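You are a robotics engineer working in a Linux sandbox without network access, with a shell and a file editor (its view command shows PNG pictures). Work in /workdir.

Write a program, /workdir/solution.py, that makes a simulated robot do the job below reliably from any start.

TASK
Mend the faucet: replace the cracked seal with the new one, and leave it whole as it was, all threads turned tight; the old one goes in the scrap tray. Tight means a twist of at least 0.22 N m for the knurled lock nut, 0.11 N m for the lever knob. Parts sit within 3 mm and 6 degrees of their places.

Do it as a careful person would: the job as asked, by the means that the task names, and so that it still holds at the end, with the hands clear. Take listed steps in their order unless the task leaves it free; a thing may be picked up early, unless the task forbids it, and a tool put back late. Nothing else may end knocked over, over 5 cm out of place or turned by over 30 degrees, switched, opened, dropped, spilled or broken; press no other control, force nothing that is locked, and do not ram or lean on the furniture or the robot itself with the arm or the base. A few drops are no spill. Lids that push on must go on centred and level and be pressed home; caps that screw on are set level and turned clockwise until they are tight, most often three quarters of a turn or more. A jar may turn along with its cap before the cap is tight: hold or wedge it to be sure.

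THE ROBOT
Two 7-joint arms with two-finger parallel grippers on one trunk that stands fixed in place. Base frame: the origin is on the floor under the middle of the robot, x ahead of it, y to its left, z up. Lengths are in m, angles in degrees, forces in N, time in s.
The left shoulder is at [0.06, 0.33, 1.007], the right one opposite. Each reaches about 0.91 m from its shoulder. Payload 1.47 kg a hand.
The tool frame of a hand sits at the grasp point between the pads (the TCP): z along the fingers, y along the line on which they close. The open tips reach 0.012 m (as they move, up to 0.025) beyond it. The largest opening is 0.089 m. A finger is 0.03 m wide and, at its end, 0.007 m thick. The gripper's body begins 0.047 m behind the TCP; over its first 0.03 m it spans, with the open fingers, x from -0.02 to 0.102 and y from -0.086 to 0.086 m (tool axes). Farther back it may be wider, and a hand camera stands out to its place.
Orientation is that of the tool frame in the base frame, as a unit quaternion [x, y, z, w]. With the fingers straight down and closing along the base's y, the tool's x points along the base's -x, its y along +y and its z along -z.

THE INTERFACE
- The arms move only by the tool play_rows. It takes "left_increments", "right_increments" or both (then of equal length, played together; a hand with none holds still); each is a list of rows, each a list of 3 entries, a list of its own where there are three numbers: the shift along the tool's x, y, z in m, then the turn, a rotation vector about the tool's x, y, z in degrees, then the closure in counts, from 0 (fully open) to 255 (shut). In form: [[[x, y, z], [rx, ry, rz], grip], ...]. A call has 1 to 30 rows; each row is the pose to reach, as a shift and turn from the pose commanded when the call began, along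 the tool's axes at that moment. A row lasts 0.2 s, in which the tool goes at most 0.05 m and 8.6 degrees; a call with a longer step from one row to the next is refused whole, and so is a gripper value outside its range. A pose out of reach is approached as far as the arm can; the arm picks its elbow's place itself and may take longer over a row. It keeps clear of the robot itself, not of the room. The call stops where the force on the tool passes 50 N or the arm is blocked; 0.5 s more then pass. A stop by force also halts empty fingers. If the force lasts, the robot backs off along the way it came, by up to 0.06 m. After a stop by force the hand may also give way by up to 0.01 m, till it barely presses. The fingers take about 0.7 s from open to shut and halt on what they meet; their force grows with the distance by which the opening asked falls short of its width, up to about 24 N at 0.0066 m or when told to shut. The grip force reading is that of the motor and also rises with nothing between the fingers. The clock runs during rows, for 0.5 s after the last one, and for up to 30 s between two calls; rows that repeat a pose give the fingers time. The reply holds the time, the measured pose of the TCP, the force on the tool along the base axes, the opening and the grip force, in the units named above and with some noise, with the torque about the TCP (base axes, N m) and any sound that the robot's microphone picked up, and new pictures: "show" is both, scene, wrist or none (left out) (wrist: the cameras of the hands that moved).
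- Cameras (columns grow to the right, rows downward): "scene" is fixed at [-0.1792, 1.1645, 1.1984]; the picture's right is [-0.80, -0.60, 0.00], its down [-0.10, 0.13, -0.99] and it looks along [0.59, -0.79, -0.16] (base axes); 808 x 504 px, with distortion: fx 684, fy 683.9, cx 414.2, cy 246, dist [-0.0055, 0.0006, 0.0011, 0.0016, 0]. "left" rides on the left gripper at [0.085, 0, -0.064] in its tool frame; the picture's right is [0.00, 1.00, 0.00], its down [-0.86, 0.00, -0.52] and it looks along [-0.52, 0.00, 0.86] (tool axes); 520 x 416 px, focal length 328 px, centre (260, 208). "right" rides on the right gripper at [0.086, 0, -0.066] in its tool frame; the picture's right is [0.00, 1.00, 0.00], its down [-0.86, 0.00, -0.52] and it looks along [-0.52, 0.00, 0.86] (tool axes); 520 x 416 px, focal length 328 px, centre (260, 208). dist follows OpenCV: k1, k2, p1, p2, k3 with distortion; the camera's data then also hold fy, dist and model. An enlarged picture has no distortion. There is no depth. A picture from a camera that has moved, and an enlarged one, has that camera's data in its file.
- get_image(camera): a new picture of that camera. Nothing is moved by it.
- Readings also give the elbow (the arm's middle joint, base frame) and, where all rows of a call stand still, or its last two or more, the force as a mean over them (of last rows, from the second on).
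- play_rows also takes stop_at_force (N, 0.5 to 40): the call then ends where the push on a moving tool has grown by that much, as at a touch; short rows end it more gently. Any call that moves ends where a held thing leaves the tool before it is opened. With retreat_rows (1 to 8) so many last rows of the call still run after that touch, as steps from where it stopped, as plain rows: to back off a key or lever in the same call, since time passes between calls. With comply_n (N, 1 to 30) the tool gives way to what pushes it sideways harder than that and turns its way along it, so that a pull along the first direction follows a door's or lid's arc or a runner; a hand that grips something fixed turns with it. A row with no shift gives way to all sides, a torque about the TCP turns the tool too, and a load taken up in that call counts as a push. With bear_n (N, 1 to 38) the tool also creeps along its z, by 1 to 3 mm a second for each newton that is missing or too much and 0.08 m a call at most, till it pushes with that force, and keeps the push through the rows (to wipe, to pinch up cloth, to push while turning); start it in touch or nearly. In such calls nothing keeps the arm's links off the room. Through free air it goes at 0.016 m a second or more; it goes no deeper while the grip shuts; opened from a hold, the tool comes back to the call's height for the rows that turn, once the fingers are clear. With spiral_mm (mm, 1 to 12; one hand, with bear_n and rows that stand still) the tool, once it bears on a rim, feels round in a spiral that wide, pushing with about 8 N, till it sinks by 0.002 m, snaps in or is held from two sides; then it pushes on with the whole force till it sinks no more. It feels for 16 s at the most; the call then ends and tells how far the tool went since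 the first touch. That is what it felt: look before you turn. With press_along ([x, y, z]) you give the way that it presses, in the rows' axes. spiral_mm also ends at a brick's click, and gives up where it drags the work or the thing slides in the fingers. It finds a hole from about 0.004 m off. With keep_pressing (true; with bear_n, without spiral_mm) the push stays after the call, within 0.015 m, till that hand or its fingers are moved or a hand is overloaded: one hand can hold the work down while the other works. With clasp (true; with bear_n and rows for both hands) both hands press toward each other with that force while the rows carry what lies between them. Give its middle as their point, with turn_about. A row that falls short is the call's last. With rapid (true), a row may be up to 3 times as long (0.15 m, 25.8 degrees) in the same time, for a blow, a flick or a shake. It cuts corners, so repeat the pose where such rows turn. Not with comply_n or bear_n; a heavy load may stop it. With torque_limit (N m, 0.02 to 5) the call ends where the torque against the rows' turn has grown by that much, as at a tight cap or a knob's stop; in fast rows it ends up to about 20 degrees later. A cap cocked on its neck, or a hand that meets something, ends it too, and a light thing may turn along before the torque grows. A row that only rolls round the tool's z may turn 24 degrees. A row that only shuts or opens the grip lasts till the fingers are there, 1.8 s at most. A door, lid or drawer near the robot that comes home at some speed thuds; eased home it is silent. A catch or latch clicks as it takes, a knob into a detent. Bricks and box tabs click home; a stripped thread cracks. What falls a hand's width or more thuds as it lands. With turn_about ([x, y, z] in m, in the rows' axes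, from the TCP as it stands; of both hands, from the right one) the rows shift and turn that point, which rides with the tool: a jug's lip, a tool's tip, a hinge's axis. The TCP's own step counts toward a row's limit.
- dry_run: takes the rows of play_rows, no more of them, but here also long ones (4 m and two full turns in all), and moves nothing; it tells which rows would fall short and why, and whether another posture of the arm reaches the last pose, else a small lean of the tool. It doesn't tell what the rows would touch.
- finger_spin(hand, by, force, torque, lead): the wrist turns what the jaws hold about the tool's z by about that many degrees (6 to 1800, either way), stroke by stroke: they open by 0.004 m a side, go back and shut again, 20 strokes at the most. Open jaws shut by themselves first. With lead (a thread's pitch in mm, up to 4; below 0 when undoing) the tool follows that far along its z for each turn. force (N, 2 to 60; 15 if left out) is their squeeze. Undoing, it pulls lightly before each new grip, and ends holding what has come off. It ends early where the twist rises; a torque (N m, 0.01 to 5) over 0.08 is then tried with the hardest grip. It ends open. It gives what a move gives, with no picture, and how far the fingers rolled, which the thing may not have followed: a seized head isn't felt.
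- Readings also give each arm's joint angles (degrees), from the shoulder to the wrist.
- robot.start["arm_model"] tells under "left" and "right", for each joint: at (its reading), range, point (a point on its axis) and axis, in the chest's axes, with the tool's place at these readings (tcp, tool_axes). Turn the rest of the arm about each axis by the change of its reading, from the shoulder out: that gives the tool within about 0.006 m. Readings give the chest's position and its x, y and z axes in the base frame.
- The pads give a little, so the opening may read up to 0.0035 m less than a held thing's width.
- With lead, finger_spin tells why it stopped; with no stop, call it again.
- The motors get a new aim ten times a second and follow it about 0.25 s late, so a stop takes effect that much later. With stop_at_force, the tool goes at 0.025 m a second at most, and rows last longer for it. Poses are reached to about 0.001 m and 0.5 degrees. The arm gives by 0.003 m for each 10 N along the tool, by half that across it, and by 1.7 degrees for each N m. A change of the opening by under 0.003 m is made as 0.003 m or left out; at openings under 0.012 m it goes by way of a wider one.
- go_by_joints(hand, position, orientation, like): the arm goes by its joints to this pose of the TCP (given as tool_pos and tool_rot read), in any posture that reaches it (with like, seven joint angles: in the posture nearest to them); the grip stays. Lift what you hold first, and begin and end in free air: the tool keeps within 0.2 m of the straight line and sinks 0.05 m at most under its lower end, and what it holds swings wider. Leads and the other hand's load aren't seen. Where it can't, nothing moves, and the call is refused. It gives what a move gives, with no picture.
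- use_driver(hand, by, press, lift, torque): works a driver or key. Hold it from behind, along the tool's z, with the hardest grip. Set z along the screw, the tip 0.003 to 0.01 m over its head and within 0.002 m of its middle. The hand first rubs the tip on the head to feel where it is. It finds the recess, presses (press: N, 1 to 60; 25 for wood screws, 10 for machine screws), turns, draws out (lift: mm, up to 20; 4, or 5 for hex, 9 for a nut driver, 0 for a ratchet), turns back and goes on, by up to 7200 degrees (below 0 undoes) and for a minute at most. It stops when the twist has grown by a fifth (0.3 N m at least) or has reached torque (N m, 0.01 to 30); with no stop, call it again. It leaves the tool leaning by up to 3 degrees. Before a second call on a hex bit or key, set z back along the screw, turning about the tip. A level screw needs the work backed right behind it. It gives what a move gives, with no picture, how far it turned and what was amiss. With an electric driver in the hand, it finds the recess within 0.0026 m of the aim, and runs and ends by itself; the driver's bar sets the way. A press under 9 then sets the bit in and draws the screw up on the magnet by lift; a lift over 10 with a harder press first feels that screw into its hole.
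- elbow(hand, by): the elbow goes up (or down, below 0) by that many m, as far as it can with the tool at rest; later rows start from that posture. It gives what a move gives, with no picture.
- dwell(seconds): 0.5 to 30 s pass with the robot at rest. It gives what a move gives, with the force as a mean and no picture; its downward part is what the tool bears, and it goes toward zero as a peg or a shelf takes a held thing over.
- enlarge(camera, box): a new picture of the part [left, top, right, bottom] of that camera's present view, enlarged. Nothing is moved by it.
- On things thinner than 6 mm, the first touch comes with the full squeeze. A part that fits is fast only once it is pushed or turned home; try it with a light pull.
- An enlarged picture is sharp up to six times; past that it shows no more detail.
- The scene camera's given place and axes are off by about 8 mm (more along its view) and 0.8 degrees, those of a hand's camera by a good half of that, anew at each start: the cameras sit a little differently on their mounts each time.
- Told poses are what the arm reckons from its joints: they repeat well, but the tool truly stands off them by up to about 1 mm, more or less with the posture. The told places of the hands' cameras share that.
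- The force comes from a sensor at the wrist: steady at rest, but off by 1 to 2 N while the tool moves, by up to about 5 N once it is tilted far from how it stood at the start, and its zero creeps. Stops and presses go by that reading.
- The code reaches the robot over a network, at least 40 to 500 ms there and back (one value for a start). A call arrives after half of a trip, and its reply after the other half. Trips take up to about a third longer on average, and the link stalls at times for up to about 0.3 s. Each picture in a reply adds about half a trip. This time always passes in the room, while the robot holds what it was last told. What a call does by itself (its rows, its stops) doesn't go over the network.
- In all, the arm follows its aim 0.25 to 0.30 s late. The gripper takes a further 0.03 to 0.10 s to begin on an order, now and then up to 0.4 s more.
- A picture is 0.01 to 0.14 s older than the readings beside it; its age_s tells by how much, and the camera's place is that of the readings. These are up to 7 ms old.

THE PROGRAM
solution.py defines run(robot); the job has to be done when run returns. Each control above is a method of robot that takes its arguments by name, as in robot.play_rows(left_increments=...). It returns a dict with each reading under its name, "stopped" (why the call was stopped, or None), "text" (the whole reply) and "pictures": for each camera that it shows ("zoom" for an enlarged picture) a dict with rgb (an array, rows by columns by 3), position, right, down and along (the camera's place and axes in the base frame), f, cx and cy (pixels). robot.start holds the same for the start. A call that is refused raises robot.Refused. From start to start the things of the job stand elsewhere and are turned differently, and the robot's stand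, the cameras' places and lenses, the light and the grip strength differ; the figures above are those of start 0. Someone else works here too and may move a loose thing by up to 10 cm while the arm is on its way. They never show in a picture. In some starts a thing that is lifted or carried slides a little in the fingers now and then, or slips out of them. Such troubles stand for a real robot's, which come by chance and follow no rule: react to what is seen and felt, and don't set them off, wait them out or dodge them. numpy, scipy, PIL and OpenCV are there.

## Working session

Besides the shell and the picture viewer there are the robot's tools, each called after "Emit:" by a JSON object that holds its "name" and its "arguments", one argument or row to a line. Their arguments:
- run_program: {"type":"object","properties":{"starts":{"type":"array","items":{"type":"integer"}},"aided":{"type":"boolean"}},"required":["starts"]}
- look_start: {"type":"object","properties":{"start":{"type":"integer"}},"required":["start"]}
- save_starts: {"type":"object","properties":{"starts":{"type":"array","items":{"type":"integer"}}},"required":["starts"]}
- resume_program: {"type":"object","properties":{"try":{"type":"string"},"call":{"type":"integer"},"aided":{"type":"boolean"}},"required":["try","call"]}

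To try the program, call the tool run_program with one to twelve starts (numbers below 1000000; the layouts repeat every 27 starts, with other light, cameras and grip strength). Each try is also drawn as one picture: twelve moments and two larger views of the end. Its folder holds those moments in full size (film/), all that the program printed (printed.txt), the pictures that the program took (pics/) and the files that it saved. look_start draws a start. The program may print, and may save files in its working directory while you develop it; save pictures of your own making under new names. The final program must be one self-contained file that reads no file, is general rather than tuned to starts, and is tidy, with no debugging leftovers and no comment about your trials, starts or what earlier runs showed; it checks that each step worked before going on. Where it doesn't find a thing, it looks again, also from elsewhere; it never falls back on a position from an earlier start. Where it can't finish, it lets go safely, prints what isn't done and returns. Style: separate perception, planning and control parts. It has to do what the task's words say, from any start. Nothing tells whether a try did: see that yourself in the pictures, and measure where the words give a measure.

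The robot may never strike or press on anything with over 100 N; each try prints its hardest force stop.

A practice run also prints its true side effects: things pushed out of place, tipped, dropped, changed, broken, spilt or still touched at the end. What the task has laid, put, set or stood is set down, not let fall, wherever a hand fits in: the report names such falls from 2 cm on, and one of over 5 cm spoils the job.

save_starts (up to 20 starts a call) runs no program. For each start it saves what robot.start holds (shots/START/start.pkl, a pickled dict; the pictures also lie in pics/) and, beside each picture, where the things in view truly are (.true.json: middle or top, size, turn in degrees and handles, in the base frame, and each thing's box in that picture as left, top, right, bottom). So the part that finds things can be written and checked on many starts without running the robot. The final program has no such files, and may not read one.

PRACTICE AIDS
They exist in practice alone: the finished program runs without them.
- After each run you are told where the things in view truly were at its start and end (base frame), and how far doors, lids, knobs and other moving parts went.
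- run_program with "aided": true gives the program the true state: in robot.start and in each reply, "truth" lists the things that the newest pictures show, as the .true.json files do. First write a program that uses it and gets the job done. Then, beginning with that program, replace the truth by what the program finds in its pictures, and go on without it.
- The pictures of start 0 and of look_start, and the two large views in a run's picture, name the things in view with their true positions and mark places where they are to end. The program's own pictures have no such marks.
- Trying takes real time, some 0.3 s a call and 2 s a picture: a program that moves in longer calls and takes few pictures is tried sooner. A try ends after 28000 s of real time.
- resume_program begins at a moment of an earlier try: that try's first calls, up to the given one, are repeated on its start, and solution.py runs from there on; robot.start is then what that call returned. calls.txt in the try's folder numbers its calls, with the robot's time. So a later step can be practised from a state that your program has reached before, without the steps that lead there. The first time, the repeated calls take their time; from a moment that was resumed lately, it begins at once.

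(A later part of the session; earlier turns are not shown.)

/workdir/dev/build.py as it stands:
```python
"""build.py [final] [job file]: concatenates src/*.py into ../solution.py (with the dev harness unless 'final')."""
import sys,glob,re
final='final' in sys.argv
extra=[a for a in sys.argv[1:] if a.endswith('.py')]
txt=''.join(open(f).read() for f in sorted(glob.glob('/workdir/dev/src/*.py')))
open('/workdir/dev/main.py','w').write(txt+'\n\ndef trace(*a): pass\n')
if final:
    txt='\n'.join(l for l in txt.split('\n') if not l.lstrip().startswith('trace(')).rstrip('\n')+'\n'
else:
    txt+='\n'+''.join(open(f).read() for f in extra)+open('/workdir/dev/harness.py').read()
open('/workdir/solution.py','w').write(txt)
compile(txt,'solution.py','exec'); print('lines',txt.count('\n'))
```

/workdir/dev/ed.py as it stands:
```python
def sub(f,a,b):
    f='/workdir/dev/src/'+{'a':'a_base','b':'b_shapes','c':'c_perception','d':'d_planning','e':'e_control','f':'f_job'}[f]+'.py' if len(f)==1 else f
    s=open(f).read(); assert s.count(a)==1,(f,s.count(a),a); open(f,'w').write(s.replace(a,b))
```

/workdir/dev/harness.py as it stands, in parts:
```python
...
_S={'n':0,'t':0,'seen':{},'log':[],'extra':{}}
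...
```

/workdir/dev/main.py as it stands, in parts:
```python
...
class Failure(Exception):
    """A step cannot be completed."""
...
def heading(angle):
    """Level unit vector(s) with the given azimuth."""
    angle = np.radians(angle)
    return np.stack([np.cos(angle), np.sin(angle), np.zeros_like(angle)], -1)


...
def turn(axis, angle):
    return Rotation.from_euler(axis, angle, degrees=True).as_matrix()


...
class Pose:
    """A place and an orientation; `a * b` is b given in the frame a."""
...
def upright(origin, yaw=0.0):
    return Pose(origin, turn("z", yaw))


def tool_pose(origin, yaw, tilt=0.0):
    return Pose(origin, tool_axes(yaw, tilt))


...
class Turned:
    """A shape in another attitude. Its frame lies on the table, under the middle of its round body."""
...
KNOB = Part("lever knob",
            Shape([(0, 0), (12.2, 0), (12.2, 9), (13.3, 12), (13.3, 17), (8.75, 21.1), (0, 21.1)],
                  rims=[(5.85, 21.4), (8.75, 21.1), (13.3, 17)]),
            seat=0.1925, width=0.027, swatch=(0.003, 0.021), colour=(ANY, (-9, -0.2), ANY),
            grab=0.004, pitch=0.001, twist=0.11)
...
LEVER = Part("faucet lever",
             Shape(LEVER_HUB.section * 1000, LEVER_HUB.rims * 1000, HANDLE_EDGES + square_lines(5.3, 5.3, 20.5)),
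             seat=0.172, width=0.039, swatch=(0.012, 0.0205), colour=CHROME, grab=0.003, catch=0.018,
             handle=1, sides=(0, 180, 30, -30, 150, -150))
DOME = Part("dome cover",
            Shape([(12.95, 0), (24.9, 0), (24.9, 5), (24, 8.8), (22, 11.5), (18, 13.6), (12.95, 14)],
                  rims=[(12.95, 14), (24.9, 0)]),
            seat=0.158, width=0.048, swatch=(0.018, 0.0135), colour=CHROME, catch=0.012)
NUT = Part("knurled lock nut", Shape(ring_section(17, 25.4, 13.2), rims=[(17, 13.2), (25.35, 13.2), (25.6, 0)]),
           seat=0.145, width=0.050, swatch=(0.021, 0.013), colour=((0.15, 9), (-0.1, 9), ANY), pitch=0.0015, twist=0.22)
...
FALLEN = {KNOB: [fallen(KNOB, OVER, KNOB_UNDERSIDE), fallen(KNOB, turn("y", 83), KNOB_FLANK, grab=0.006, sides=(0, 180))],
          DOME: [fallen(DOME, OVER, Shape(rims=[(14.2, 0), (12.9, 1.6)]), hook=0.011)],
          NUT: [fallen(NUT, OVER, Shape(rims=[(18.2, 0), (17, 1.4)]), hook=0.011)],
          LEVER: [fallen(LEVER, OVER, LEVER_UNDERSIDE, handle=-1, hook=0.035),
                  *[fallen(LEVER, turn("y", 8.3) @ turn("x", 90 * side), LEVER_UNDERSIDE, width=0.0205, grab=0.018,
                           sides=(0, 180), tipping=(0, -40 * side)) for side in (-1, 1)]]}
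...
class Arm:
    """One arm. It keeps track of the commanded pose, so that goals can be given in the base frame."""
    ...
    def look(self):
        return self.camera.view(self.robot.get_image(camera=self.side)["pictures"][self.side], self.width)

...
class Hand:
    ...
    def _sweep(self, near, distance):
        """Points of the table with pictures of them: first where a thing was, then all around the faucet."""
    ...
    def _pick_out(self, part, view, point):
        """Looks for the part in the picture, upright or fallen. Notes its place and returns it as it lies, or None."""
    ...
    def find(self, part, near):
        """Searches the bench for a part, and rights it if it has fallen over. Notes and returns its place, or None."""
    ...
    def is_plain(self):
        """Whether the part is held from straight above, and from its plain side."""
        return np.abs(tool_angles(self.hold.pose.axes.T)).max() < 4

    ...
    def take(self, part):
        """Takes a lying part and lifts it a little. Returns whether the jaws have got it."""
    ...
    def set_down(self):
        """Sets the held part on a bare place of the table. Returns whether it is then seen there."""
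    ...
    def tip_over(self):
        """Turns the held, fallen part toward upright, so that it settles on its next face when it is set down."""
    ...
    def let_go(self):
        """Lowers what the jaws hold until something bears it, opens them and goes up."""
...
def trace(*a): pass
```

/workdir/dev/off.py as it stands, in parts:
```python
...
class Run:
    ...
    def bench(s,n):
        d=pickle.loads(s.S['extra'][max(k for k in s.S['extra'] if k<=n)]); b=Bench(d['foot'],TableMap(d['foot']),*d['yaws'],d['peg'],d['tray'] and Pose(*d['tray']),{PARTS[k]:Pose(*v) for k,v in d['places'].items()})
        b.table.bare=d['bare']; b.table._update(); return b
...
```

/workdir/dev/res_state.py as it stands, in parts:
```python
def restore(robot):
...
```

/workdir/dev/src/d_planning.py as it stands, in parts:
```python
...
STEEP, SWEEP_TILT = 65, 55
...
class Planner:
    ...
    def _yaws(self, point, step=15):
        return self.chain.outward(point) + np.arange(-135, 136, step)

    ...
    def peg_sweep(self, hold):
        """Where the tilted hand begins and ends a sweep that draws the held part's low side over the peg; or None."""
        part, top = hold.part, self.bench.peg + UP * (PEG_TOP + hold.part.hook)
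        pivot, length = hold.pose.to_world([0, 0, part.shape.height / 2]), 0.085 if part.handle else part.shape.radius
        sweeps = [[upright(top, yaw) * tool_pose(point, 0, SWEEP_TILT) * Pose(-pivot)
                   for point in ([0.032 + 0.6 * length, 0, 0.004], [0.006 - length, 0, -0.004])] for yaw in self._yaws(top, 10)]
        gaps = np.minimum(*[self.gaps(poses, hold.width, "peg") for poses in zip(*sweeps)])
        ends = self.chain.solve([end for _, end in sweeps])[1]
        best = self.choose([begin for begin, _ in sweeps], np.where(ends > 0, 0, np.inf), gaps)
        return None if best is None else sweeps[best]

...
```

```bash
cd /workdir/runs/045_start27; grep -n "" trace.txt | sed -n '/\[19[0-9] /,/\[21[0-9] /p' | cut -c1-200 | head -30; cat /workdir/dev/harness.py; cat /workdir/dev/mkres.py
```

```text
104:[190 987s] far shot lever knob
105:[191 987s] far zoom lever knob
106:[194 999s] at [0.5506 0.29   0.9674] [-114.6   30.9    0. ] [111.9 -64.  -85.9  97.2 -33.   87.6 -85. ]
107:[195 999s] far shot lever knob
108:[196 999s] far zoom lever knob
109:[197 1001s] at [0.5506 0.29   0.9674] [-114.6   30.9    0. ] [111.9 -64.  -85.9  97.2 -33.   87.6 -85. ]
110:[198 1001s] lying lever knob <[0.6316 0.0894 0.7407] yaw 0.0 lean 0.0> 0.1606 [-0.0377  0.001   0.2105]
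111:[198 1001s] lying lever knob <[0.6316 0.0894 0.7407] yaw 0.0 lean 0.0> 0.1606 [-0.0377  0.001   0.2105]
112:[198 1001s] lying lever knob <[0.6695 0.2605 0.7957] yaw 0.0 lean 0.0> 0 [-1.051  -0.1936 -0.4456]
113:[199 1001s] forms lever knob <[0.4615 0.0725 0.7407] yaw 0.0 lean 0.0> [0.16, 0.26, 0.34] <[0.4754 0.0683 0.7407] yaw -12.3 lean 0.0>
114:[205 1018s] at [0.475  0.0681 0.8316] [-12.1   0.1  -0.1] [ 155.3  -28.3 -119.5  120.9  -33.1   49.1   43.5]
115:[206 1018s] lying fallen lever knob <[0.4677 0.0603 0.7407] yaw -90.9 lean 0.0> 0.2607 [-0.3743 -0.1165 -0.2664]
116:[209 1026s] at [0.468  0.0606 0.832 ] [-91.1  -0.    0.2] [ 147.2  -40.7 -106.7  119.7  -48.    57.3  -24.6]
117:[210 1026s] lying fallen lever knob <[0.4588 0.066  0.7407] yaw -170.7 lean 0.0> 0.2204 [-0.5174 -0.1422 -0.0964]

# ---------------- dev harness ----------------
import pickle as _pickle, traceback as _tb, time as _time
np.set_printoptions(precision=4,suppress=True,linewidth=200,legacy='1.25')
_S={'n':0,'t':0,'seen':{},'log':[],'extra':{}}
def _fmt(x):
    if isinstance(x,Pose): return f'<{x.origin.round(4)} yaw {x.yaw:.1f} lean {x.lean:.1f}>'
    if isinstance(x,(float,np.floating)): return f'{x:.4g}'
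    return str(x)
_F=open('trace.txt','w',buffering=1)
def _p(*a): print(*a,file=_F)
def _save():
    b,a=_R[0].bench,_R[0].arm
    _S['extra'][_S['n']]=_pickle.dumps(dict(step=_S['step'],side=a.side,grip=a.grip,mount=(a.camera.mount.origin,a.camera.mount.axes),wood=a.camera.wood,foot=b.foot,bare=b.table.bare,
        yaws=(b.yaw,b.lever_yaw,b.spout_yaw),peg=b.peg,tray=b.tray and (b.tray.origin,b.tray.axes),places={k.name:(v.origin,v.axes) for k,v in b.places.items()}))
    _pickle.dump(_S,open('log.pkl','wb'))
_R=[]; _steps=Repair.steps
def _st(s): _R[:]=[s]; return _steps(s)
Repair.steps=_st
def trace(*a):
    if a[0]=='=====': _S['step']=a[1]; _save()
    _p(f"[{_S['n']} {_S['t']:.0f}s]",*[_fmt(x) for x in a])
class _Rec:
    def __init__(s,r): s._r=r; s.start=r.start; s.Refused=r.Refused; s._note('start',{},r.start)
    def _note(s,name,k,r):
        _S['t']=r.get('t',_S['t'])
        _S['log'].append((name,k,{a:({c:{x:y for x,y in p.items() if x!='rgb'} for c,p in b.items()} if a=='pictures' else b) for a,b in r.items() if a!='text' or name=='finger_spin'}))
        for t in r.get('truth') or []:
            if t['name']=='scrap tray' and 'top' in t or not any(w in t['name'] for w in ('seal','spout','glide','dome','lever','nut','tray','leaflet')): continue
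            v=np.array([*t.get('centre',t.get('top')),t.get('yaw',0)/1000*(t['name'] in('swivel spout','faucet lever')),t.get('tilt',0)/1000]); o=_S['seen'].get(t['name'])
            if r.get('pictures') and (o is None or np.abs(v-o).max()>.0005):
                _S['seen'][t['name']]=v; _p(f"      TRUE {t['name']} {v[:3]} yaw {t.get('yaw')} tilt {t.get('tilt')}")
        if r.get('stopped') and 'changed by as much' not in r['stopped'] and 'touch' not in r['stopped']: _p(f"      STOP[{_S['n']}] {r['stopped'][:150]}")
        if 'heard' in r.get('text',''): _p('      SOUND',[l for l in r['text'].split('\n') if 'heard' in l])
    def __getattr__(s,name):
        f=getattr(s._r,name)
        def call(**k):
            r=f(**k); _S['n']+=1; s._note(name,k,r); return r
        return call
_run=run
def run(robot):
    t0=_time.time()
    try: _run(_Rec(robot))
    except Exception: print(_tb.format_exc()[-700:]); _p(_tb.format_exc())
    _pickle.dump(_S,open('log.pkl','wb')); print('calls',_S['n'],'pics',sum(bool(l[2].get('pictures')) for l in _S['log']),'sim',_S['t'],'real',round(_time.time()-t0),'cpu',round(_time.process_time()))
"""mkres.py run call: writes res_state.py (state of that run at the last step boundary <= call) for resume experiments"""
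import sys,pickle,base64,glob,zlib
d=glob.glob(f'/workdir/runs/{sys.argv[1]}')[0]; call=int(sys.argv[2]); S=pickle.load(open(d+'/log.pkl','rb'))
start=S['log'][0][2]
if 'arm_model' not in start: raise SystemExit('resumed run')
start={k:v for k,v in start.items() if k!='truth'}
k=max(k for k in S['extra'] if k<=call); state=pickle.loads(S['extra'][k])
grip=[l[1]['left_increments'][-1][2] for l in S['log'][:call+1] if 'left_increments' in l[1]][-1]
blob=base64.b64encode(zlib.compress(pickle.dumps((start,state,grip)))).decode()
open('res_state.py','w').write('''
def restore(robot):
    import pickle,base64,zlib,types
    start,d,grip=pickle.loads(zlib.decompress(base64.b64decode(%r)))
    for p in start['pictures'].values(): p['rgb']=np.zeros((416,520,3),np.uint8)
    arm=Arm(types.SimpleNamespace(start=start),d['side']); arm.robot=robot; arm.grip=grip
    arm.camera.mount=Pose(*d['mount']); arm.camera.wood=d['wood']
    arm.rest(); arm._resync()
    PARTS={p.name:p for p in (KNOB,LEVER,DOME,NUT,GLIDE,TOP_SEAL,OLD_SEAL,NEW_SEAL,SPOUT)}
    b=Bench(d['foot'],TableMap(d['foot']),*d['yaws'],d['peg'],d['tray'] and Pose(*d['tray']),{PARTS[k]:Pose(*v) for k,v in d['places'].items()})
    b.table.bare=d['bare']; b.table._update()
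    repair=Repair(arm,b); steps=repair.steps()
    return repair,steps[[s[0] for s in steps].index(d['step']):]
def play_steps(steps):
    for name,step,*arguments in steps:
        trace('=====',name); step(*arguments)
'''%blob)
print(d,'step',state['step'],'from call',k,'grip',grip)
```

```bash
cd /workdir/dev; cat > exp.py <<'EOF'

CAP=[1e9]
_read0=Arm._read
def _read1(s,r):
    r=_read0(s,r)
    if _S['n']>CAP[0]: CAP[0]=1e9; raise Failure('CAP')
    return r
Arm._read=_read1
def truth_of(hand,part):
    hand.arm.look()
    return ([t for t in _S["log"][-1][2]["truth"] if t["name"]==part.name]+[None])[0]
def flip(hand,part,form,pose):
    hand.bench.places.pop(part,None); hand.bench.places[form]=pose
    assert hand.take(form)
    trace('plain',hand.is_plain())
    hand.tip_over(); hand.set_down(); hand.bench.places.pop(form,None)
    return hand.left_at.origin
def run(robot):
    repair, steps = restore(robot); hand, arm, bench = repair.hand, repair.arm, repair.bench
    for part,how in ((KNOB,'over'),(DOME,'over'),(NUT,'over'),(LEVER,'over'),(LEVER,'side')):
        trace('#########',part.name,how)
        if part not in bench.places: continue
        CAP[0]=_S['n']+(260 if part is KNOB else 170)
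        pose=bench.places[part]
        try:
            if part is KNOB:
                p=flip(hand,part,replace(part),pose)
                form=next(filter(None,(hand._pick_out(part,view,point) for point,view in hand._sweep(p,.33))),None)
                trace('FORM',[part,*FALLEN[part]].index(form))
                pose=bench.places.pop(form)
                back=replace(form,shape=Turned(form.shape.shape,turn('z',180)@turn('y',83)))
                p=flip(hand,part,back,upright(pose.origin,pose.yaw+180))
            elif how=='side':
                p=flip(hand,part,replace(part,tipping=(0,58)),pose)
            elif part is LEVER:
                hand.take(part); hand.planner.parking_=hand.planner.parking
                hand.planner.parking=lambda hold,k: upright(pose.origin-[0.03,0.0,0],-75+180)
                hand.set_down(); hand.planner.parking=hand.planner.parking_; pose=bench.places[part]
                p=flip(hand,part,replace(part,shape=Turned(part.shape,turn('z',180)),handle=-1,hook=.035,sides=(0,)),upright(pose.origin,pose.yaw+180))
            else: p=flip(hand,part,replace(part,hook=.011),pose)
            trace('MADE',truth_of(hand,part))
            trace('FOUND',hand.find(part,p),truth_of(hand,part))
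        except (Failure,AssertionError,ValueError) as e:
            trace('FAILED',repr(e)); CAP[0]=1e9; hand.let_go(); hand.hold=None
EOF
python3 build.py res_state.py exp.py
```

```text
lines 2288
```

Emit:
{"name": "resume_program", "arguments": {
  "try": "042_start27",
  "call": 299,
  "aided": true
}}

```text
start 27: the program ran to its end; ended at 1679 s after 503 calls; force stops 0; side effects: none; picture: runs/046_start27/film.png
truly, at the start (base frame, m): new seal middle [0.517, 0.151, 0.744], turned -81.0 degrees; swivel spout middle [0.641, 0.338, 0.868], turned -70.0 degrees; blue top seal middle [0.67, 0.26, 0.871], turned -90.0 degrees; glide ring middle [0.67, 0.26, 0.88], turned -90.0 degrees; dome cover middle [0.67, 0.26, 0.905], turned -90.0 degrees; faucet lever middle [0.67, 0.229, 0.923], turned -90.0 degrees; knurled lock nut middle [0.67, 0.26, 0.891], turned -90.0 degrees; lever knob middle [0.67, 0.26, 0.943], turned -90.0 degrees; cracked seal middle [0.67, 0.26, 0.812], turned -90.0 degrees; scrap tray top [0.692, 0.075, 0.743], turned 30.0 degrees
truly, at the end (base frame, m): new seal middle [0.517, 0.151, 0.744], turned -81.0 degrees; swivel spout middle [0.64, 0.339, 0.866], turned -69.0 degrees; blue top seal middle [0.67, 0.26, 0.872], turned -89.0 degrees; dome cover middle [0.718, 0.482, 0.747], turned 24.0 degrees; faucet lever middle [0.707, 0.517, 0.751], turned 15.0 degrees; lever knob middle [0.532, 0.251, 0.75], turned 54.0 degrees; cracked seal middle [0.67, 0.26, 0.813], turned -89.0 degrees; scrap tray top [0.692, 0.075, 0.743], turned 30.0 degrees; cabinet leg middle [0.655, -0.692, 0.787], turned -90.0 degrees; cabinet floor panel middle [0.605, -0.472, 0.749], turned -90.0 degrees; scrap tray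 middle [0.692, 0.075, 0.754], turned 30.0 degrees
Traceback (most recent call last):
  File "solution.py", line 2286, in run
    try: _run(_Rec(robot))
         ~~~~^^^^^^^^^^^^^
  File "solution.py", line 2237, in run
    hand.set_down(); hand.planner.parking=hand.planner.parking_; pose=bench.places[part]
    ~~~~~~~~~~~~~^^
  File "solution.py", line 1545, in set_down
    arm, bench, part = self.arm, self.bench, self.hold.part
                                             ^^^^^^^^^^^^^^
AttributeError: 'NoneType' object has no attribute 'part'

calls 503 pics 96 sim 1678.5 real 1229 cpu 76
```

```bash
cd /workdir/runs/046_start27; grep -v "] at \[" trace.txt | cut -c1-190 | head -230
```

```text
      TRUE new seal [0.517 0.151 0.744] yaw -81.0 tilt 0
      TRUE swivel spout [0.64  0.339 0.866] yaw -69.0 tilt 1
      TRUE blue top seal [0.67  0.26  0.872] yaw -89.0 tilt 1
      TRUE glide ring [0.518 0.492 0.744] yaw -63.0 tilt 0
      TRUE dome cover [0.55  0.043 0.747] yaw -114.0 tilt 0
      TRUE faucet lever [0.708 0.517 0.751] yaw 15.0 tilt 0
      TRUE knurled lock nut [0.502 0.349 0.746] yaw -27.0 tilt 0
      TRUE lever knob [0.502 0.253 0.75 ] yaw -179.0 tilt 0
      TRUE cracked seal [0.67  0.26  0.813] yaw -89.0 tilt 1
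[1 632s] ######### lever knob over
      TRUE scrap tray [0.692 0.075 0.754] yaw 30.0 tilt 0
[9 644s] lying lever knob <[0.5017 0.2536 0.7407] yaw -9.9 lean 0.0> 0.4576 [ 0.7281 -1.0894 -0.8986]
[12 652s] table touch 0.007051 True
[15 656s] grip lever knob 0.0265 27.9 [-0.2 -0.7 -0.2]
      TRUE lever knob [0.502 0.253 0.751] yaw -179.0 tilt 0
[16 656s] held lever knob [0.0002 0.0003 0.0287] change [ 0.4222 -0.3112 -0.403 ] [-0.   0.5 -0. ] 0.5477 world <[0.5019 0.2528 0.7403] yaw -9.8 lean 0.5>
[17 659s] plain True
      TRUE lever knob [0.534 0.253 0.833] yaw -106.0 tilt 62
[21 667s] park lever knob <[0.5335 0.2525 0.7407] yaw 50.7 lean 0.0> 0.07611
[23 673s] down [-0.0177 -0.4437 -1.033 ]
      TRUE lever knob [0.532 0.25  0.753] yaw -79.0 tilt 83
[26 676s] lying lever knob <[0.5335 0.2519 0.7407] yaw 50.3 lean 0.0> 0 [-0.3878 -0.0988 -0.0093]
[33 692s] lying lever knob <[0.5335 0.2519 0.7407] yaw 0.0 lean 0.0> 0 [-0.0991 -0.0336  0.122 ]
[33 692s] lying lever knob <[0.5335 0.2519 0.7407] yaw 0.0 lean 0.0> 0 [-0.0991 -0.0336  0.122 ]
[33 692s] lying lever knob <[0.6695 0.2605 0.7957] yaw 0.0 lean 0.0> 0 [0.7117 0.4661 0.0587]
[34 692s] forms lever knob <[0.5295 0.2525 0.7407] yaw 0.0 lean 0.0> [0.0, 0.24, 0.31] <[0.5314 0.2505 0.7407] yaw -137.2 lean 0.0>
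      TRUE faucet leaflet [0.969 0.131 0.873] yaw -79.0 tilt 0
[37 702s] forms lever knob <[0.5314 0.2505 0.7407] yaw -137.2 lean 0.0> [0.0, 0.24, 0.38] <[0.532  0.2502 0.7407] yaw -137.8 lean 0.0>
[37 702s] FORM 2
[43 717s] lying fallen lever knob <[0.5318 0.2508 0.7407] yaw 43.0 lean 0.0> 0.2941 [-0.4463 -0.1106 -0.2777]
[46 728s] table touch -0.3929 True
[50 734s] grip fallen lever knob 0.0265 28 [-0.4 -0.7  0. ]
      TRUE lever knob [0.531 0.251 0.753] yaw -77.0 tilt 83
[51 734s] held fallen lever knob [-0.0007  0.0003  0.0314] change [-0.6474 -0.3352 -0.562 ] [-0.  -0.1  0. ] 0.3363 world <[0.5313 0.2503 0.7397] yaw 43.0 lean 0.1>
[52 737s] plain True
      TRUE lever knob [0.534 0.253 0.832] yaw 36.0 tilt 145
[55 742s] park fallen lever knob <[0.5335 0.2525 0.7407] yaw 50.7 lean 0.0> 0.07611
[57 748s] down [-0.0294 -0.2088 -0.9701]
      TRUE lever knob [0.527 0.245 0.75 ] yaw 39.0 tilt 180
[62 754s] lying fallen lever knob <[0.5253 0.2451 0.7407] yaw -53.2 lean 0.0> 0.1336 [-0.4749 -0.1214 -0.4975]
[63 754s] MADE {'name': 'lever knob', 'centre': [0.527, 0.245, 0.75], 'size': [0.027, 0.027, 0.021], 'yaw': 39.0, 'tilt': 180, 'foot_top_z': [0.74, 0.761]}
[70 774s] lying lever knob <[0.5334 0.2523 0.7407] yaw 0.0 lean 0.0> 0 [-0.3025 -0.0773  0.1702]
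[70 774s] lying lever knob <[0.5334 0.2523 0.7407] yaw 0.0 lean 0.0> 0 [-0.3025 -0.0773  0.1702]
[70 774s] lying lever knob <[0.6695 0.2605 0.7957] yaw 0.0 lean 0.0> 0 [-0.2519 -0.0678  0.078 ]
[71 774s] forms lever knob <[0.5255 0.2445 0.7407] yaw 0.0 lean 0.0> [0.0, 0.29, 0.13] <[0.5262 0.2442 0.7407] yaw 0.0 lean 0.0>
[75 786s] forms lever knob <[0.5262 0.2442 0.7407] yaw 0.0 lean 0.0> [0.0, 0.41, 0.22] <[0.5272 0.2453 0.7407] yaw 0.0 lean 0.0>
[79 794s] lying fallen lever knob <[0.527  0.2452 0.7407] yaw 0.0 lean 0.0> 0.4013 [-0.6541 -0.1301 -0.8063]
[82 802s] table touch -0.2929 True
[84 805s] grip fallen lever knob 0.0265 28.1 [ 0.1 -0.6 -0.2]
      TRUE lever knob [0.527 0.245 0.751] yaw 39.0 tilt 180
[85 805s] held fallen lever knob [0.001  0.0004 0.0294] change [ 0.979  -0.3808 -0.9347] [-0.  -2.8 -0. ] 0.4249 world <[0.5276 0.2444 0.7394] yaw -40.2 lean 2.8>
      TRUE lever knob [0.534 0.253 0.833] yaw 135.0 tilt 118
[92 821s] park fallen lever knob <[0.5335 0.2525 0.7407] yaw 50.7 lean 0.0> 0.07611
[95 828s] down [-0.3211 -0.4604 -1.1656]
      TRUE lever knob [0.545 0.266 0.75 ] yaw 130.0 tilt 180
[99 833s] lying fallen lever knob <[0.5448 0.2665 0.7407] yaw 50.9 lean 0.0> 0.3736 [-0.5466 -0.1425 -0.6787]
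[106 850s] lying lever knob <[0.5331 0.2521 0.7407] yaw 0.0 lean 0.0> 0 [-0.4266 -0.0912  0.1146]
[106 850s] lying lever knob <[0.5331 0.2521 0.7407] yaw 0.0 lean 0.0> 0 [-0.4266 -0.0912  0.1146]
[106 850s] lying lever knob <[0.6695 0.2605 0.7957] yaw 0.0 lean 0.0> 0 [-0.2585 -0.0608  0.0053]
[107 850s] forms lever knob <[0.5455 0.2685 0.7407] yaw 0.0 lean 0.0> [0.0, 0.33, 0.13] <[0.544  0.2674 0.7407] yaw 0.0 lean 0.0>
[111 861s] forms lever knob <[0.544  0.2674 0.7407] yaw 0.0 lean 0.0> [0.0, 0.36, 0.23] <[0.5439 0.2667 0.7407] yaw 0.0 lean 0.0>
[115 872s] lying fallen lever knob <[0.5444 0.2664 0.7407] yaw 0.0 lean 0.0> 0.4381 [-0.6726 -0.1458 -0.591 ]
[118 880s] table touch -0.2929 True
[120 883s] grip fallen lever knob 0.0268 28 [ 0.  -0.8  0.4]
      TRUE lever knob [0.545 0.266 0.751] yaw 130.0 tilt 180
[121 883s] held fallen lever knob [0.     0.0002 0.0305] change [-0.0158 -0.2178 -1.7784] [-0. -0. -0.] 0.4474 world <[0.5443 0.2664 0.7386] yaw -52.2 lean 0.0>
      TRUE lever knob [0.534 0.253 0.832] yaw -125.0 tilt 118
[130 903s] park fallen lever knob <[0.5335 0.2525 0.7407] yaw 50.7 lean 0.0> 0.07611
[132 908s] down [-0.2146 -0.0107 -1.0993]
      TRUE lever knob [0.526 0.244 0.753] yaw 44.0 tilt 78
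[135 912s] lying fallen lever knob <[0.5259 0.2418 0.7407] yaw 50.8 lean 0.0> 0.2577 [-0.5097 -0.1177 -0.6418]
[144 932s] lying lever knob <[0.6304 0.0911 0.7407] yaw 0.0 lean 0.0> 0.1732 [-0.1003 -0.0221  0.1755]
[144 932s] lying lever knob <[0.6304 0.0911 0.7407] yaw 0.0 lean 0.0> 0.1732 [-0.1003 -0.0221  0.1755]
[144 932s] lying lever knob <[0.6695 0.2605 0.7957] yaw 0.0 lean 0.0> 0 [-0.4465 -0.056  -0.732 ]
[145 932s] forms lever knob <[0.5255 0.2445 0.7407] yaw 0.0 lean 0.0> [0.0, 0.29, 0.34] <[0.525  0.2448 0.7407] yaw 44.8 lean 0.0>
[149 944s] forms lever knob <[0.525  0.2448 0.7407] yaw 44.8 lean 0.0> [0.0, 0.24, 0.32] <[0.526  0.2439 0.7407] yaw 45.0 lean 0.0>
[155 958s] lying fallen lever knob <[0.5261 0.2443 0.7407] yaw 47.9 lean 0.0> 0.2993 [-0.2957 -0.0819 -0.2962]
[158 969s] table touch -0.3929 True
[160 972s] grip fallen lever knob 0.0273 27.8 [-0.2 -0.7  0.4]
[161 972s] held fallen lever knob [0.0011 0.0003 0.0316] change [ 1.0844 -0.3007 -0.7634] [ 0.  -3.3  0. ] 0.2298 world <[0.5274 0.2446 0.7395] yaw 47.9 lean 3.3>
      TRUE lever knob [0.534 0.253 0.832] yaw 50.0 tilt 16
[165 980s] park fallen lever knob <[0.5335 0.2525 0.7407] yaw 50.7 lean 0.0> 0.07611
[167 986s] down [-0.1076 -0.2208 -1.0576]
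      TRUE lever knob [0.532 0.251 0.75 ] yaw 54.0 tilt 0
[171 990s] lying fallen lever knob <[0.5427 0.2344 0.7407] yaw -37.9 lean 0.0> 0.1485 [-0.0203 -0.0063 -0.1238]
[178 1009s] lying lever knob <[0.5317 0.2523 0.7407] yaw 0.0 lean 0.0> 0.3857 [ 0.7257 -1.0717 -0.8276]
[179 1009s] forms lever knob <[0.5317 0.2523 0.7407] yaw 0.0 lean 0.0> [0.42, 0.2, 0.13] <[0.5316 0.2519 0.7407] yaw 0.0 lean 0.0>
[183 1020s] forms lever knob <[0.5316 0.2519 0.7407] yaw 0.0 lean 0.0> [0.5, 0.21, 0.17] <[0.5321 0.2517 0.7407] yaw 0.0 lean 0.0>
[184 1020s] FOUND <[0.5321 0.2517 0.7407] yaw 0.0 lean 0.0> {'name': 'lever knob', 'centre': [0.532, 0.251, 0.75], 'size': [0.027, 0.027, 0.021], 'yaw': 54.0, 'tilt': 0, 'foot_top_z': [0.74,
[184 1020s] ######### dome cover over
[191 1034s] lying dome cover <[0.5498 0.0442 0.7407] yaw -30.4 lean 0.0> 0.5291 [-0.4317 -0.1218 -0.3933]
[194 1041s] table touch -0.2057 True
[196 1044s] grip dome cover 0.0491 28.3 [ 0.1 -0.7  0.2]
[197 1044s] held dome cover [0.0015 0.0003 0.0239] change [ 1.5398 -0.3226 -0.0609] [ 0.  -0.4  0. ] 0.6552 world <[0.5507 0.0427 0.7404] yaw -30.3 lean 0.4>
[198 1046s] plain True
[207 1073s] swept [-0.1372  0.2525  0.0457] 0.0484  [ 107.5 -100.7  -91.4   88.   -61.7   44.9  -50. ]
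      TRUE dome cover [ 0.549 -0.014  0.849] yaw 176.0 tilt 170
[215 1091s] park dome cover <[ 0.5495 -0.0035  0.7407] yaw -94.3 lean 0.0> 0.092
[217 1097s] down [ -0.1375  -0.3049 -13.6035]
      TRUE dome cover [ 0.55  -0.011  0.747] yaw 174.0 tilt 180
[221 1102s] lying dome cover <[ 0.5488 -0.0104  0.7407] yaw -94.5 lean 0.0> 0.5538 [-0.5217 -0.139  -0.2414]
[222 1102s] MADE {'name': 'dome cover', 'centre': [0.55, -0.011, 0.747], 'size': [0.048, 0.048, 0.014], 'yaw': 174.0, 'tilt': 180, 'foot_top_z': [0.74, 0.754]}
[228 1116s] lying dome cover <[ 0.5498 -0.0093  0.7407] yaw 0.0 lean 0.0> 0.6383 [-0.5485 -0.1459 -0.3569]
[229 1116s] forms dome cover <[ 0.5498 -0.0093  0.7407] yaw 0.0 lean 0.0> [0.72, 0.65] <[ 0.5497 -0.0088  0.7407] yaw 0.0 lean 0.0>
[232 1122s] forms dome cover <[ 0.5497 -0.0088  0.7407] yaw 0.0 lean 0.0> [0.38, 0.62] <[ 0.5493 -0.0101  0.7407] yaw 0.0 lean 0.0>
[236 1128s] lying fallen dome cover <[ 0.5492 -0.0104  0.7407] yaw 0.0 lean 0.0> 0.6359 [-0.3878 -0.1277 -0.312 ]
[239 1135s] table touch -0.2057 True
[242 1139s] grip fallen dome cover 0.0484 27.9 [-0.1 -0.9  0.2]
      TRUE dome cover [ 0.549 -0.011  0.747] yaw 175.0 tilt 180
[243 1139s] held fallen dome cover [0.0008 0.0004 0.0245] change [ 0.7072 -0.3641 -0.3534] [-0.   0.7  0. ] 0.6227 world <[ 0.5492 -0.0116  0.7401] yaw -34.7 lean 0.7>
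[251 1166s] swept [ 1.2905  0.6487 -0.2498] 0.0484  [108.1 -93.6 -97.7  88.5 -51.1  39.5 -54.5]
      TRUE dome cover [ 0.549 -0.004  0.845] yaw 135.0 tilt 120
[262 1188s] park fallen dome cover <[ 0.5495 -0.0035  0.7407] yaw -94.3 lean 0.0> 0.092
[265 1196s] down [ 0.1746 -0.5196 -8.6612]
[269 1201s] lying fallen dome cover <[ 0.5489 -0.0037  0.7407] yaw -94.6 lean 0.0> 0.6564 [-0.5245 -0.1345 -0.243 ]
[275 1214s] lying dome cover <[ 0.5504 -0.0035  0.7407] yaw 0.0 lean 0.0> 0.6278 [-0.5446 -0.1417 -0.3455]
[276 1214s] forms dome cover <[ 0.5504 -0.0035  0.7407] yaw 0.0 lean 0.0> [0.69, 0.67] <[ 0.5497 -0.0038  0.7407] yaw 0.0 lean 0.0>
[281 1223s] forms dome cover <[ 0.5497 -0.0038  0.7407] yaw 0.0 lean 0.0> [0.39, 0.63] <[ 0.5496 -0.0037  0.7407] yaw 0.0 lean 0.0>
[285 1228s] lying fallen dome cover <[ 0.5496 -0.0037  0.7407] yaw 0.0 lean 0.0> 0.6293 [-0.3924 -0.1227 -0.3169]
[288 1236s] table touch -0.3057 True
[291 1241s] grip fallen dome cover 0.0484 28 [-0.1 -0.9  0.2]
      TRUE dome cover [ 0.55  -0.003  0.747] yaw 115.0 tilt 180
[292 1241s] held fallen dome cover [0.0007 0.0003 0.0245] change [ 0.8921 -0.2919 -0.0929] [-0.   0.1 -0. ] 0.6393 world <[ 0.5505 -0.0039  0.7403] yaw -34.2 lean 0.1>
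[303 1272s] swept [-0.5508 -0.1671  0.2129] 0.0484  [107.6 -94.  -97.3  89.1 -52.3  39.7 -53.6]
      TRUE dome cover [ 0.55  -0.004  0.846] yaw 35.0 tilt 119
[312 1291s] park fallen dome cover <[ 0.5495 -0.0035  0.7407] yaw -94.3 lean 0.0> 0.092
[314 1297s] down [ 0.3295  0.0176 -8.2807]
      TRUE dome cover [ 0.55  -0.01   0.747] yaw 56.0 tilt 180
[318 1302s] lying fallen dome cover <[ 0.5489 -0.0094  0.7407] yaw -94.0 lean 0.0> 0.652 [-0.5198 -0.1355 -0.2463]
[324 1315s] lying dome cover <[ 0.5502 -0.0086  0.7407] yaw 0.0 lean 0.0> 0.6193 [-0.5454 -0.1417 -0.3621]
[325 1315s] forms dome cover <[ 0.5502 -0.0086  0.7407] yaw 0.0 lean 0.0> [0.67, 0.64] <[ 0.5496 -0.008   0.7407] yaw 0.0 lean 0.0>
[329 1323s] forms dome cover <[ 0.5496 -0.008   0.7407] yaw 0.0 lean 0.0> [0.37, 0.62] <[ 0.5496 -0.0095  0.7407] yaw 0.0 lean 0.0>
[333 1328s] lying fallen dome cover <[ 0.5496 -0.0094  0.7407] yaw 0.0 lean 0.0> 0.622 [-0.3882 -0.1267 -0.3054]
[337 1337s] table touch -0.3057 True
[339 1341s] grip fallen dome cover 0.0484 28 [-0.1 -0.5  0.4]
[340 1341s] held fallen dome cover [0.0011 0.0003 0.0244] change [ 0.9448 -0.3356  0.067 ] [-0.   0.3  0. ] 0.6366 world <[ 0.5504 -0.0099  0.7404] yaw -34.7 lean 0.3>
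[351 1372s] swept [ 0.368   0.7204 -0.5537] 0.0484  [107.7 -95.3 -96.2  88.3 -53.3  41.1 -53.9]
[355 1379s] FAILED Failure('CAP')
[360 1402s] ######### knurled lock nut over
      TRUE dome cover [0.718 0.482 0.747] yaw 24.0 tilt 0
      TRUE faucet lever [0.707 0.517 0.751] yaw 15.0 tilt 0
[370 1419s] lying knurled lock nut <[0.5022 0.3492 0.7407] yaw -27.5 lean 0.0> 0.6078 [ 0.6718  0.4889 -0.3412]
[373 1426s] table touch -0.3669 True
[376 1431s] grip knurled lock nut 0.052 27.5 [ 0.  -0.3  0.3]
      TRUE knurled lock nut [0.503 0.349 0.747] yaw -27.0 tilt 0
[377 1431s] held knurled lock nut [0.0003 0.0003 0.024 ] change [ 0.5379 -0.3214 -0.2956] [-0.   0.1  0. ] 0.6313 world <[0.5026 0.3487 0.74  ] yaw -12.6 lean 0.1>
[378 1434s] plain True
[386 1457s] swept [ 0.0895 -0.0216  0.4003] 0.0499  [107.9 -92.8 -98.2  89.1 -50.4  39.  -54.6]
      TRUE knurled lock nut [ 0.567 -0.011  0.85 ] yaw 132.0 tilt 174
[393 1474s] park knurled lock nut <[ 0.5655 -0.0035  0.7407] yaw -78.4 lean 0.0> 0.092
[395 1480s] down [  0.8882   0.3401 -14.6367]
      TRUE knurled lock nut [ 0.568 -0.011  0.746] yaw 133.0 tilt 180
[399 1485s] lying knurled lock nut <[ 0.5669 -0.0105  0.7407] yaw -78.3 lean 0.0> 0.6165 [ 0.5867  0.4614 -0.1745]
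[400 1485s] MADE {'name': 'knurled lock nut', 'centre': [0.568, -0.011, 0.746], 'size': [0.05, 0.05, 0.013], 'yaw': 133.0, 'tilt': 180, 'foot_top_z': [0.74, 0.753]}
[405 1496s] lying knurled lock nut <[ 0.5668 -0.0099  0.7407] yaw 0.0 lean 0.0> 0.5262 [ 0.5908  0.449  -0.4367]
[406 1496s] forms knurled lock nut <[ 0.5668 -0.0099  0.7407] yaw 0.0 lean 0.0> [0.49, 0.53] <[ 0.5673 -0.0102  0.7407] yaw 0.0 lean 0.0>
[410 1505s] forms knurled lock nut <[ 0.5673 -0.0102  0.7407] yaw 0.0 lean 0.0> [0.5, 0.55] <[ 0.5674 -0.0103  0.7407] yaw 0.0 lean 0.0>
[414 1510s] lying fallen knurled lock nut <[ 0.5673 -0.0104  0.7407] yaw 0.0 lean 0.0> 0.5413 [ 0.6746  0.4241 -0.6858]
[417 1517s] table touch -0.2669 True
[419 1521s] grip fallen knurled lock nut 0.052 28.3 [-0.1 -0.8 -0.2]
      TRUE knurled lock nut [ 0.568 -0.011  0.747] yaw 133.0 tilt 180
[420 1521s] held fallen knurled lock nut [0.0006 0.0003 0.0244] change [ 0.6414 -0.3221 -0.5138] [0. 0. 0.] 0.587 world <[ 0.5678 -0.0108  0.7399] yaw -33.9 lean 0.0>
[431 1551s] swept [ 1.7682 -2.777  10.4942] 0.0499  [107.6 -94.2 -96.3  89.4 -52.3  39.6 -53.5]
      TRUE knurled lock nut [ 0.566 -0.006  0.852] yaw -81.0 tilt 83
[440 1571s] park fallen knurled lock nut <[ 0.5655 -0.0035  0.7407] yaw -78.4 lean 0.0> 0.092
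[442 1577s] down [  0.8129  -0.6568 -10.9057]
      TRUE knurled lock nut [ 0.567 -0.01   0.766] yaw 101.0 tilt 90
[447 1583s] lying fallen knurled lock nut <[ 0.5664 -0.0043  0.7407] yaw -78.7 lean 0.0> 0 [-0.0223  0.0019  0.0197]
[454 1597s] lying knurled lock nut <[ 0.5664 -0.0043  0.7407] yaw 0.0 lean 0.0> 0 [-0.3087 -0.0753 -1.3196]
[454 1597s] lying knurled lock nut <[ 0.5664 -0.0043  0.7407] yaw 0.0 lean 0.0> 0 [-0.3087 -0.0753 -1.3196]
[454 1597s] lying knurled lock nut <[0.6695 0.2605 0.7957] yaw 0.0 lean 0.0> 0 [-0.3058 -0.0798  0.3424]
[455 1597s] forms knurled lock nut <[ 0.5815 -0.0075  0.7407] yaw 0.0 lean 0.0> [0.0, 0.0] <[ 0.5815 -0.0075  0.7407] yaw 0.0 lean 0.0>
[458 1603s] lying knurled lock nut <[0.5802 0.0815 0.7407] yaw 0.0 lean 0.0> 0 [ 0.0392  0.0204 -0.3883]
[458 1603s] lying knurled lock nut <[0.5802 0.0815 0.7407] yaw 0.0 lean 0.0> 0 [ 0.0392  0.0204 -0.3883]
[458 1603s] lying knurled lock nut <[0.6695 0.2605 0.7957] yaw 0.0 lean 0.0> 0 [-0.2926 -0.0757  0.2921]
[459 1603s] forms knurled lock nut <[ 0.5655 -0.0195  0.7407] yaw 0.0 lean 0.0> [0.0, 0.0] <[ 0.5655 -0.0195  0.7407] yaw 0.0 lean 0.0>
[462 1609s] lying knurled lock nut <[0.7649 0.0847 0.7407] yaw 0.0 lean 0.0> 0 [ 0.6921 -1.0917 -0.1687]
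[462 1609s] lying knurled lock nut <[0.7649 0.0847 0.7407] yaw 0.0 lean 0.0> 0 [ 0.6921 -1.0917 -0.1687]
[462 1609s] lying knurled lock nut <[0.6695 0.2605 0.7957] yaw 0.0 lean 0.0> 0 [-0.2108 -0.0611 -0.286 ]
[463 1609s] forms knurled lock nut <[ 0.5695 -0.0115  0.7407] yaw 0.0 lean 0.0> [0.0, 0.0] <[ 0.5695 -0.0115  0.7407] yaw 0.0 lean 0.0>
[464 1609s] forms knurled lock nut <[ 0.6055 -0.0275  0.7407] yaw 0.0 lean 0.0> [0.0, 0.0] <[ 0.6055 -0.0275  0.7407] yaw 0.0 lean 0.0>
[467 1619s] lying knurled lock nut <[0.6109 0.3084 0.7407] yaw 0.0 lean 0.0> 0.2627 [ 0.1634  0.0354 -0.0948]
[468 1619s] forms knurled lock nut <[0.6109 0.3084 0.7407] yaw 0.0 lean 0.0> [0.0, 0.15] <[0.612  0.3093 0.7407] yaw 0.0 lean 0.0>
[468 1619s] lying knurled lock nut <[0.4708 0.2832 0.7407] yaw 0.0 lean 0.0> 0 [ 0.0334  0.0094 -0.0944]
[468 1619s] lying knurled lock nut <[0.6695 0.2605 0.7957] yaw 0.0 lean 0.0> 0 [-0.2828 -0.0781 -0.0647]
[473 1632s] lying knurled lock nut <[0.8766 0.2361 0.7407] yaw 0.0 lean 0.0> 0.1816 [-0.0116 -0.0093 -0.2088]
[474 1632s] forms knurled lock nut <[0.8766 0.2361 0.7407] yaw 0.0 lean 0.0> [0.0, 0.0] <[0.8766 0.2361 0.7407] yaw 0.0 lean 0.0>
[474 1632s] lying knurled lock nut <[1.0207 0.2999 0.7407] yaw 0.0 lean 0.0> 0.1551 [-0.0116 -0.0093 -0.2088]
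[474 1632s] lying knurled lock nut <[0.6695 0.2605 0.7957] yaw 0.0 lean 0.0> 0 [-0.2983 -0.0679  0.5973]
[475 1632s] forms knurled lock nut <[0.9455 0.3765 0.7407] yaw 0.0 lean 0.0> [0.08, 0.07] <[0.9596 0.3677 0.7407] yaw 0.0 lean 0.0>
[476 1632s] forms knurled lock nut <[0.7215 0.3565 0.7407] yaw 0.0 lean 0.0> [0.0, 0.0] <[0.7215 0.3565 0.7407] yaw 0.0 lean 0.0>
[480 1643s] lying knurled lock nut <[0.6229 0.455  0.7407] yaw 0.0 lean 0.0> 0 [-0.2411 -0.0627 -0.1475]
[480 1643s] lying knurled lock nut <[0.6229 0.455  0.7407] yaw 0.0 lean 0.0> 0 [-0.2411 -0.0627 -0.1475]
[480 1643s] lying knurled lock nut <[0.6695 0.2605 0.7957] yaw 0.0 lean 0.0> 0 [-0.1271 -0.0468 -0.4473]
[481 1643s] forms knurled lock nut <[0.7215 0.4805 0.7407] yaw 0.0 lean 0.0> [0.0, 0.0] <[0.7215 0.4805 0.7407] yaw 0.0 lean 0.0>
[482 1643s] forms knurled lock nut <[0.4335 0.4285 0.7407] yaw 0.0 lean 0.0> [0.0, 0.0] <[0.4335 0.4285 0.7407] yaw 0.0 lean 0.0>
[483 1643s] forms knurled lock nut <[0.4415 0.4245 0.7407] yaw 0.0 lean 0.0> [0.0, 0.0] <[0.4415 0.4245 0.7407] yaw 0.0 lean 0.0>
[487 1653s] lying knurled lock nut <[0.8021 0.4103 0.7407] yaw 0.0 lean 0.0> 0 [-0.0037  0.0112 -0.014 ]
[487 1653s] lying knurled lock nut <[0.8021 0.4103 0.7407] yaw 0.0 lean 0.0> 0 [-0.0037  0.0112 -0.014 ]
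[487 1653s] lying knurled lock nut <[0.6695 0.2605 0.7957] yaw 0.0 lean 0.0> 0 [-0.2601 -0.068   0.1765]
[488 1653s] forms knurled lock nut <[0.7135 0.4805 0.7407] yaw 0.0 lean 0.0> [0.0, 0.0] <[0.7135 0.4805 0.7407] yaw 0.0 lean 0.0>
[489 1653s] forms knurled lock nut <[0.6215 0.4885 0.7407] yaw 0.0 lean 0.0> [0.0, 0.0] <[0.6215 0.4885 0.7407] yaw 0.0 lean 0.0>
[490 1653s] FOUND None {'name': 'knurled lock nut', 'centre': [0.567, -0.01, 0.766], 'size': [0.05, 0.05, 0.013], 'yaw': 101.0, 'tilt': 90, 'foot_top_z': [0.741, 0.791]}
[490 1653s] ######### faucet lever over
[497 1668s] lying faucet lever <[0.6769 0.5099 0.7407] yaw 14.9 lean 0.0> 0.5722 [-0.413  -0.1345 -0.204 ]
[500 1674s] table touch 12.5 True
Traceback (most recent call last):
  File "solution.py", line 2286, in run
    try: _run(_Rec(robot))
         ~~~~^^^^^^^^^^^^^
  File "solution.py", line 2237, in run
    hand.set_down(); hand.planner.parking=hand.planner.parking_; pose=bench.places[part]
    ~~~~~~~~~~~~~^^
  File "solution.py", line 1545, in set_down
    arm, bench, part = self.arm, self.bench, self.hold.part
                                             ^^^^^^^^^^^^^^
AttributeError: 'NoneType' object has no attribute 'part'
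```

```bash
cd /workdir/dev; python3 - <<'EOF'
from ed import sub
sub('d','''        sweeps = [[upright(top, yaw) * tool_pose(point, 0, SWEEP_TILT) * Pose(-pivot)
                   for point in ([0.032 + 0.6 * length, 0, 0.004], [0.006 - length, 0, -0.004])] for yaw in self._yaws(top, 10)]
''','''        sweeps = [[tool_pose(top + ahead * heading(yaw), yaw, SWEEP_TILT) * Pose(-pivot)
                   for ahead in (0.034 + 0.6 * length, 0.006 - length)] for yaw in self._yaws(top, 10)]
''')
sub('b','(12.9, 1.6)]), hook=0.011)','(12.9, 1.6)]), hook=0.0075)')
sub('b','(17, 1.4)]), hook=0.011)','(17, 1.4)]), hook=0.0075)')
s=open('exp.py').read()
s=s.replace("((KNOB,'over'),(DOME,'over'),(NUT,'over'),(LEVER,'over'),(LEVER,'side'))","((LEVER,'over'),(LEVER,'side'),(DOME,'over'),(NUT,'over'))").replace("hook=.011","hook=.0075").replace("(Failure,AssertionError,ValueError)","Exception").replace("170)","150)")
open('exp.py','w').write(s)
EOF
python3 build.py res_state.py exp.py
```

```text
lines 2288
```

Emit:
{"name": "resume_program", "arguments": {
  "try": "042_start27",
  "call": 299,
  "aided": true
}}

```text
start 27: the program ran to its end; ended at 1391 s after 351 calls; force stops 0; side effects: none; picture: runs/047_start27/film.png
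truly, at the start (base frame, m): new seal middle [0.517, 0.151, 0.744], turned -81.0 degrees; swivel spout middle [0.641, 0.338, 0.868], turned -70.0 degrees; blue top seal middle [0.67, 0.26, 0.871], turned -90.0 degrees; glide ring middle [0.67, 0.26, 0.88], turned -90.0 degrees; dome cover middle [0.67, 0.26, 0.905], turned -90.0 degrees; faucet lever middle [0.67, 0.229, 0.923], turned -90.0 degrees; knurled lock nut middle [0.67, 0.26, 0.891], turned -90.0 degrees; lever knob middle [0.67, 0.26, 0.943], turned -90.0 degrees; cracked seal middle [0.67, 0.26, 0.812], turned -90.0 degrees; scrap tray top [0.692, 0.075, 0.743], turned 30.0 degrees
truly, at the end (base frame, m): new seal middle [0.517, 0.151, 0.744], turned -81.0 degrees; swivel spout middle [0.64, 0.339, 0.866], turned -69.0 degrees; dome cover middle [0.55, 0.0, 0.747], turned -125.0 degrees; faucet lever middle [0.584, -0.037, 0.751], turned 43.0 degrees; knurled lock nut middle [0.503, 0.342, 0.746], turned -13.0 degrees; lever knob middle [0.502, 0.253, 0.75], turned -179.0 degrees; scrap tray top [0.692, 0.075, 0.743], turned 30.0 degrees; scrap tray middle [0.692, 0.075, 0.754], turned 30.0 degrees; cabinet leg middle [0.655, -0.692, 0.787], turned -90.0 degrees; cabinet floor panel middle [0.605, -0.472, 0.749], turned -90.0 degrees
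calls 351 pics 55 sim 1389.6 real 896 cpu 47
```

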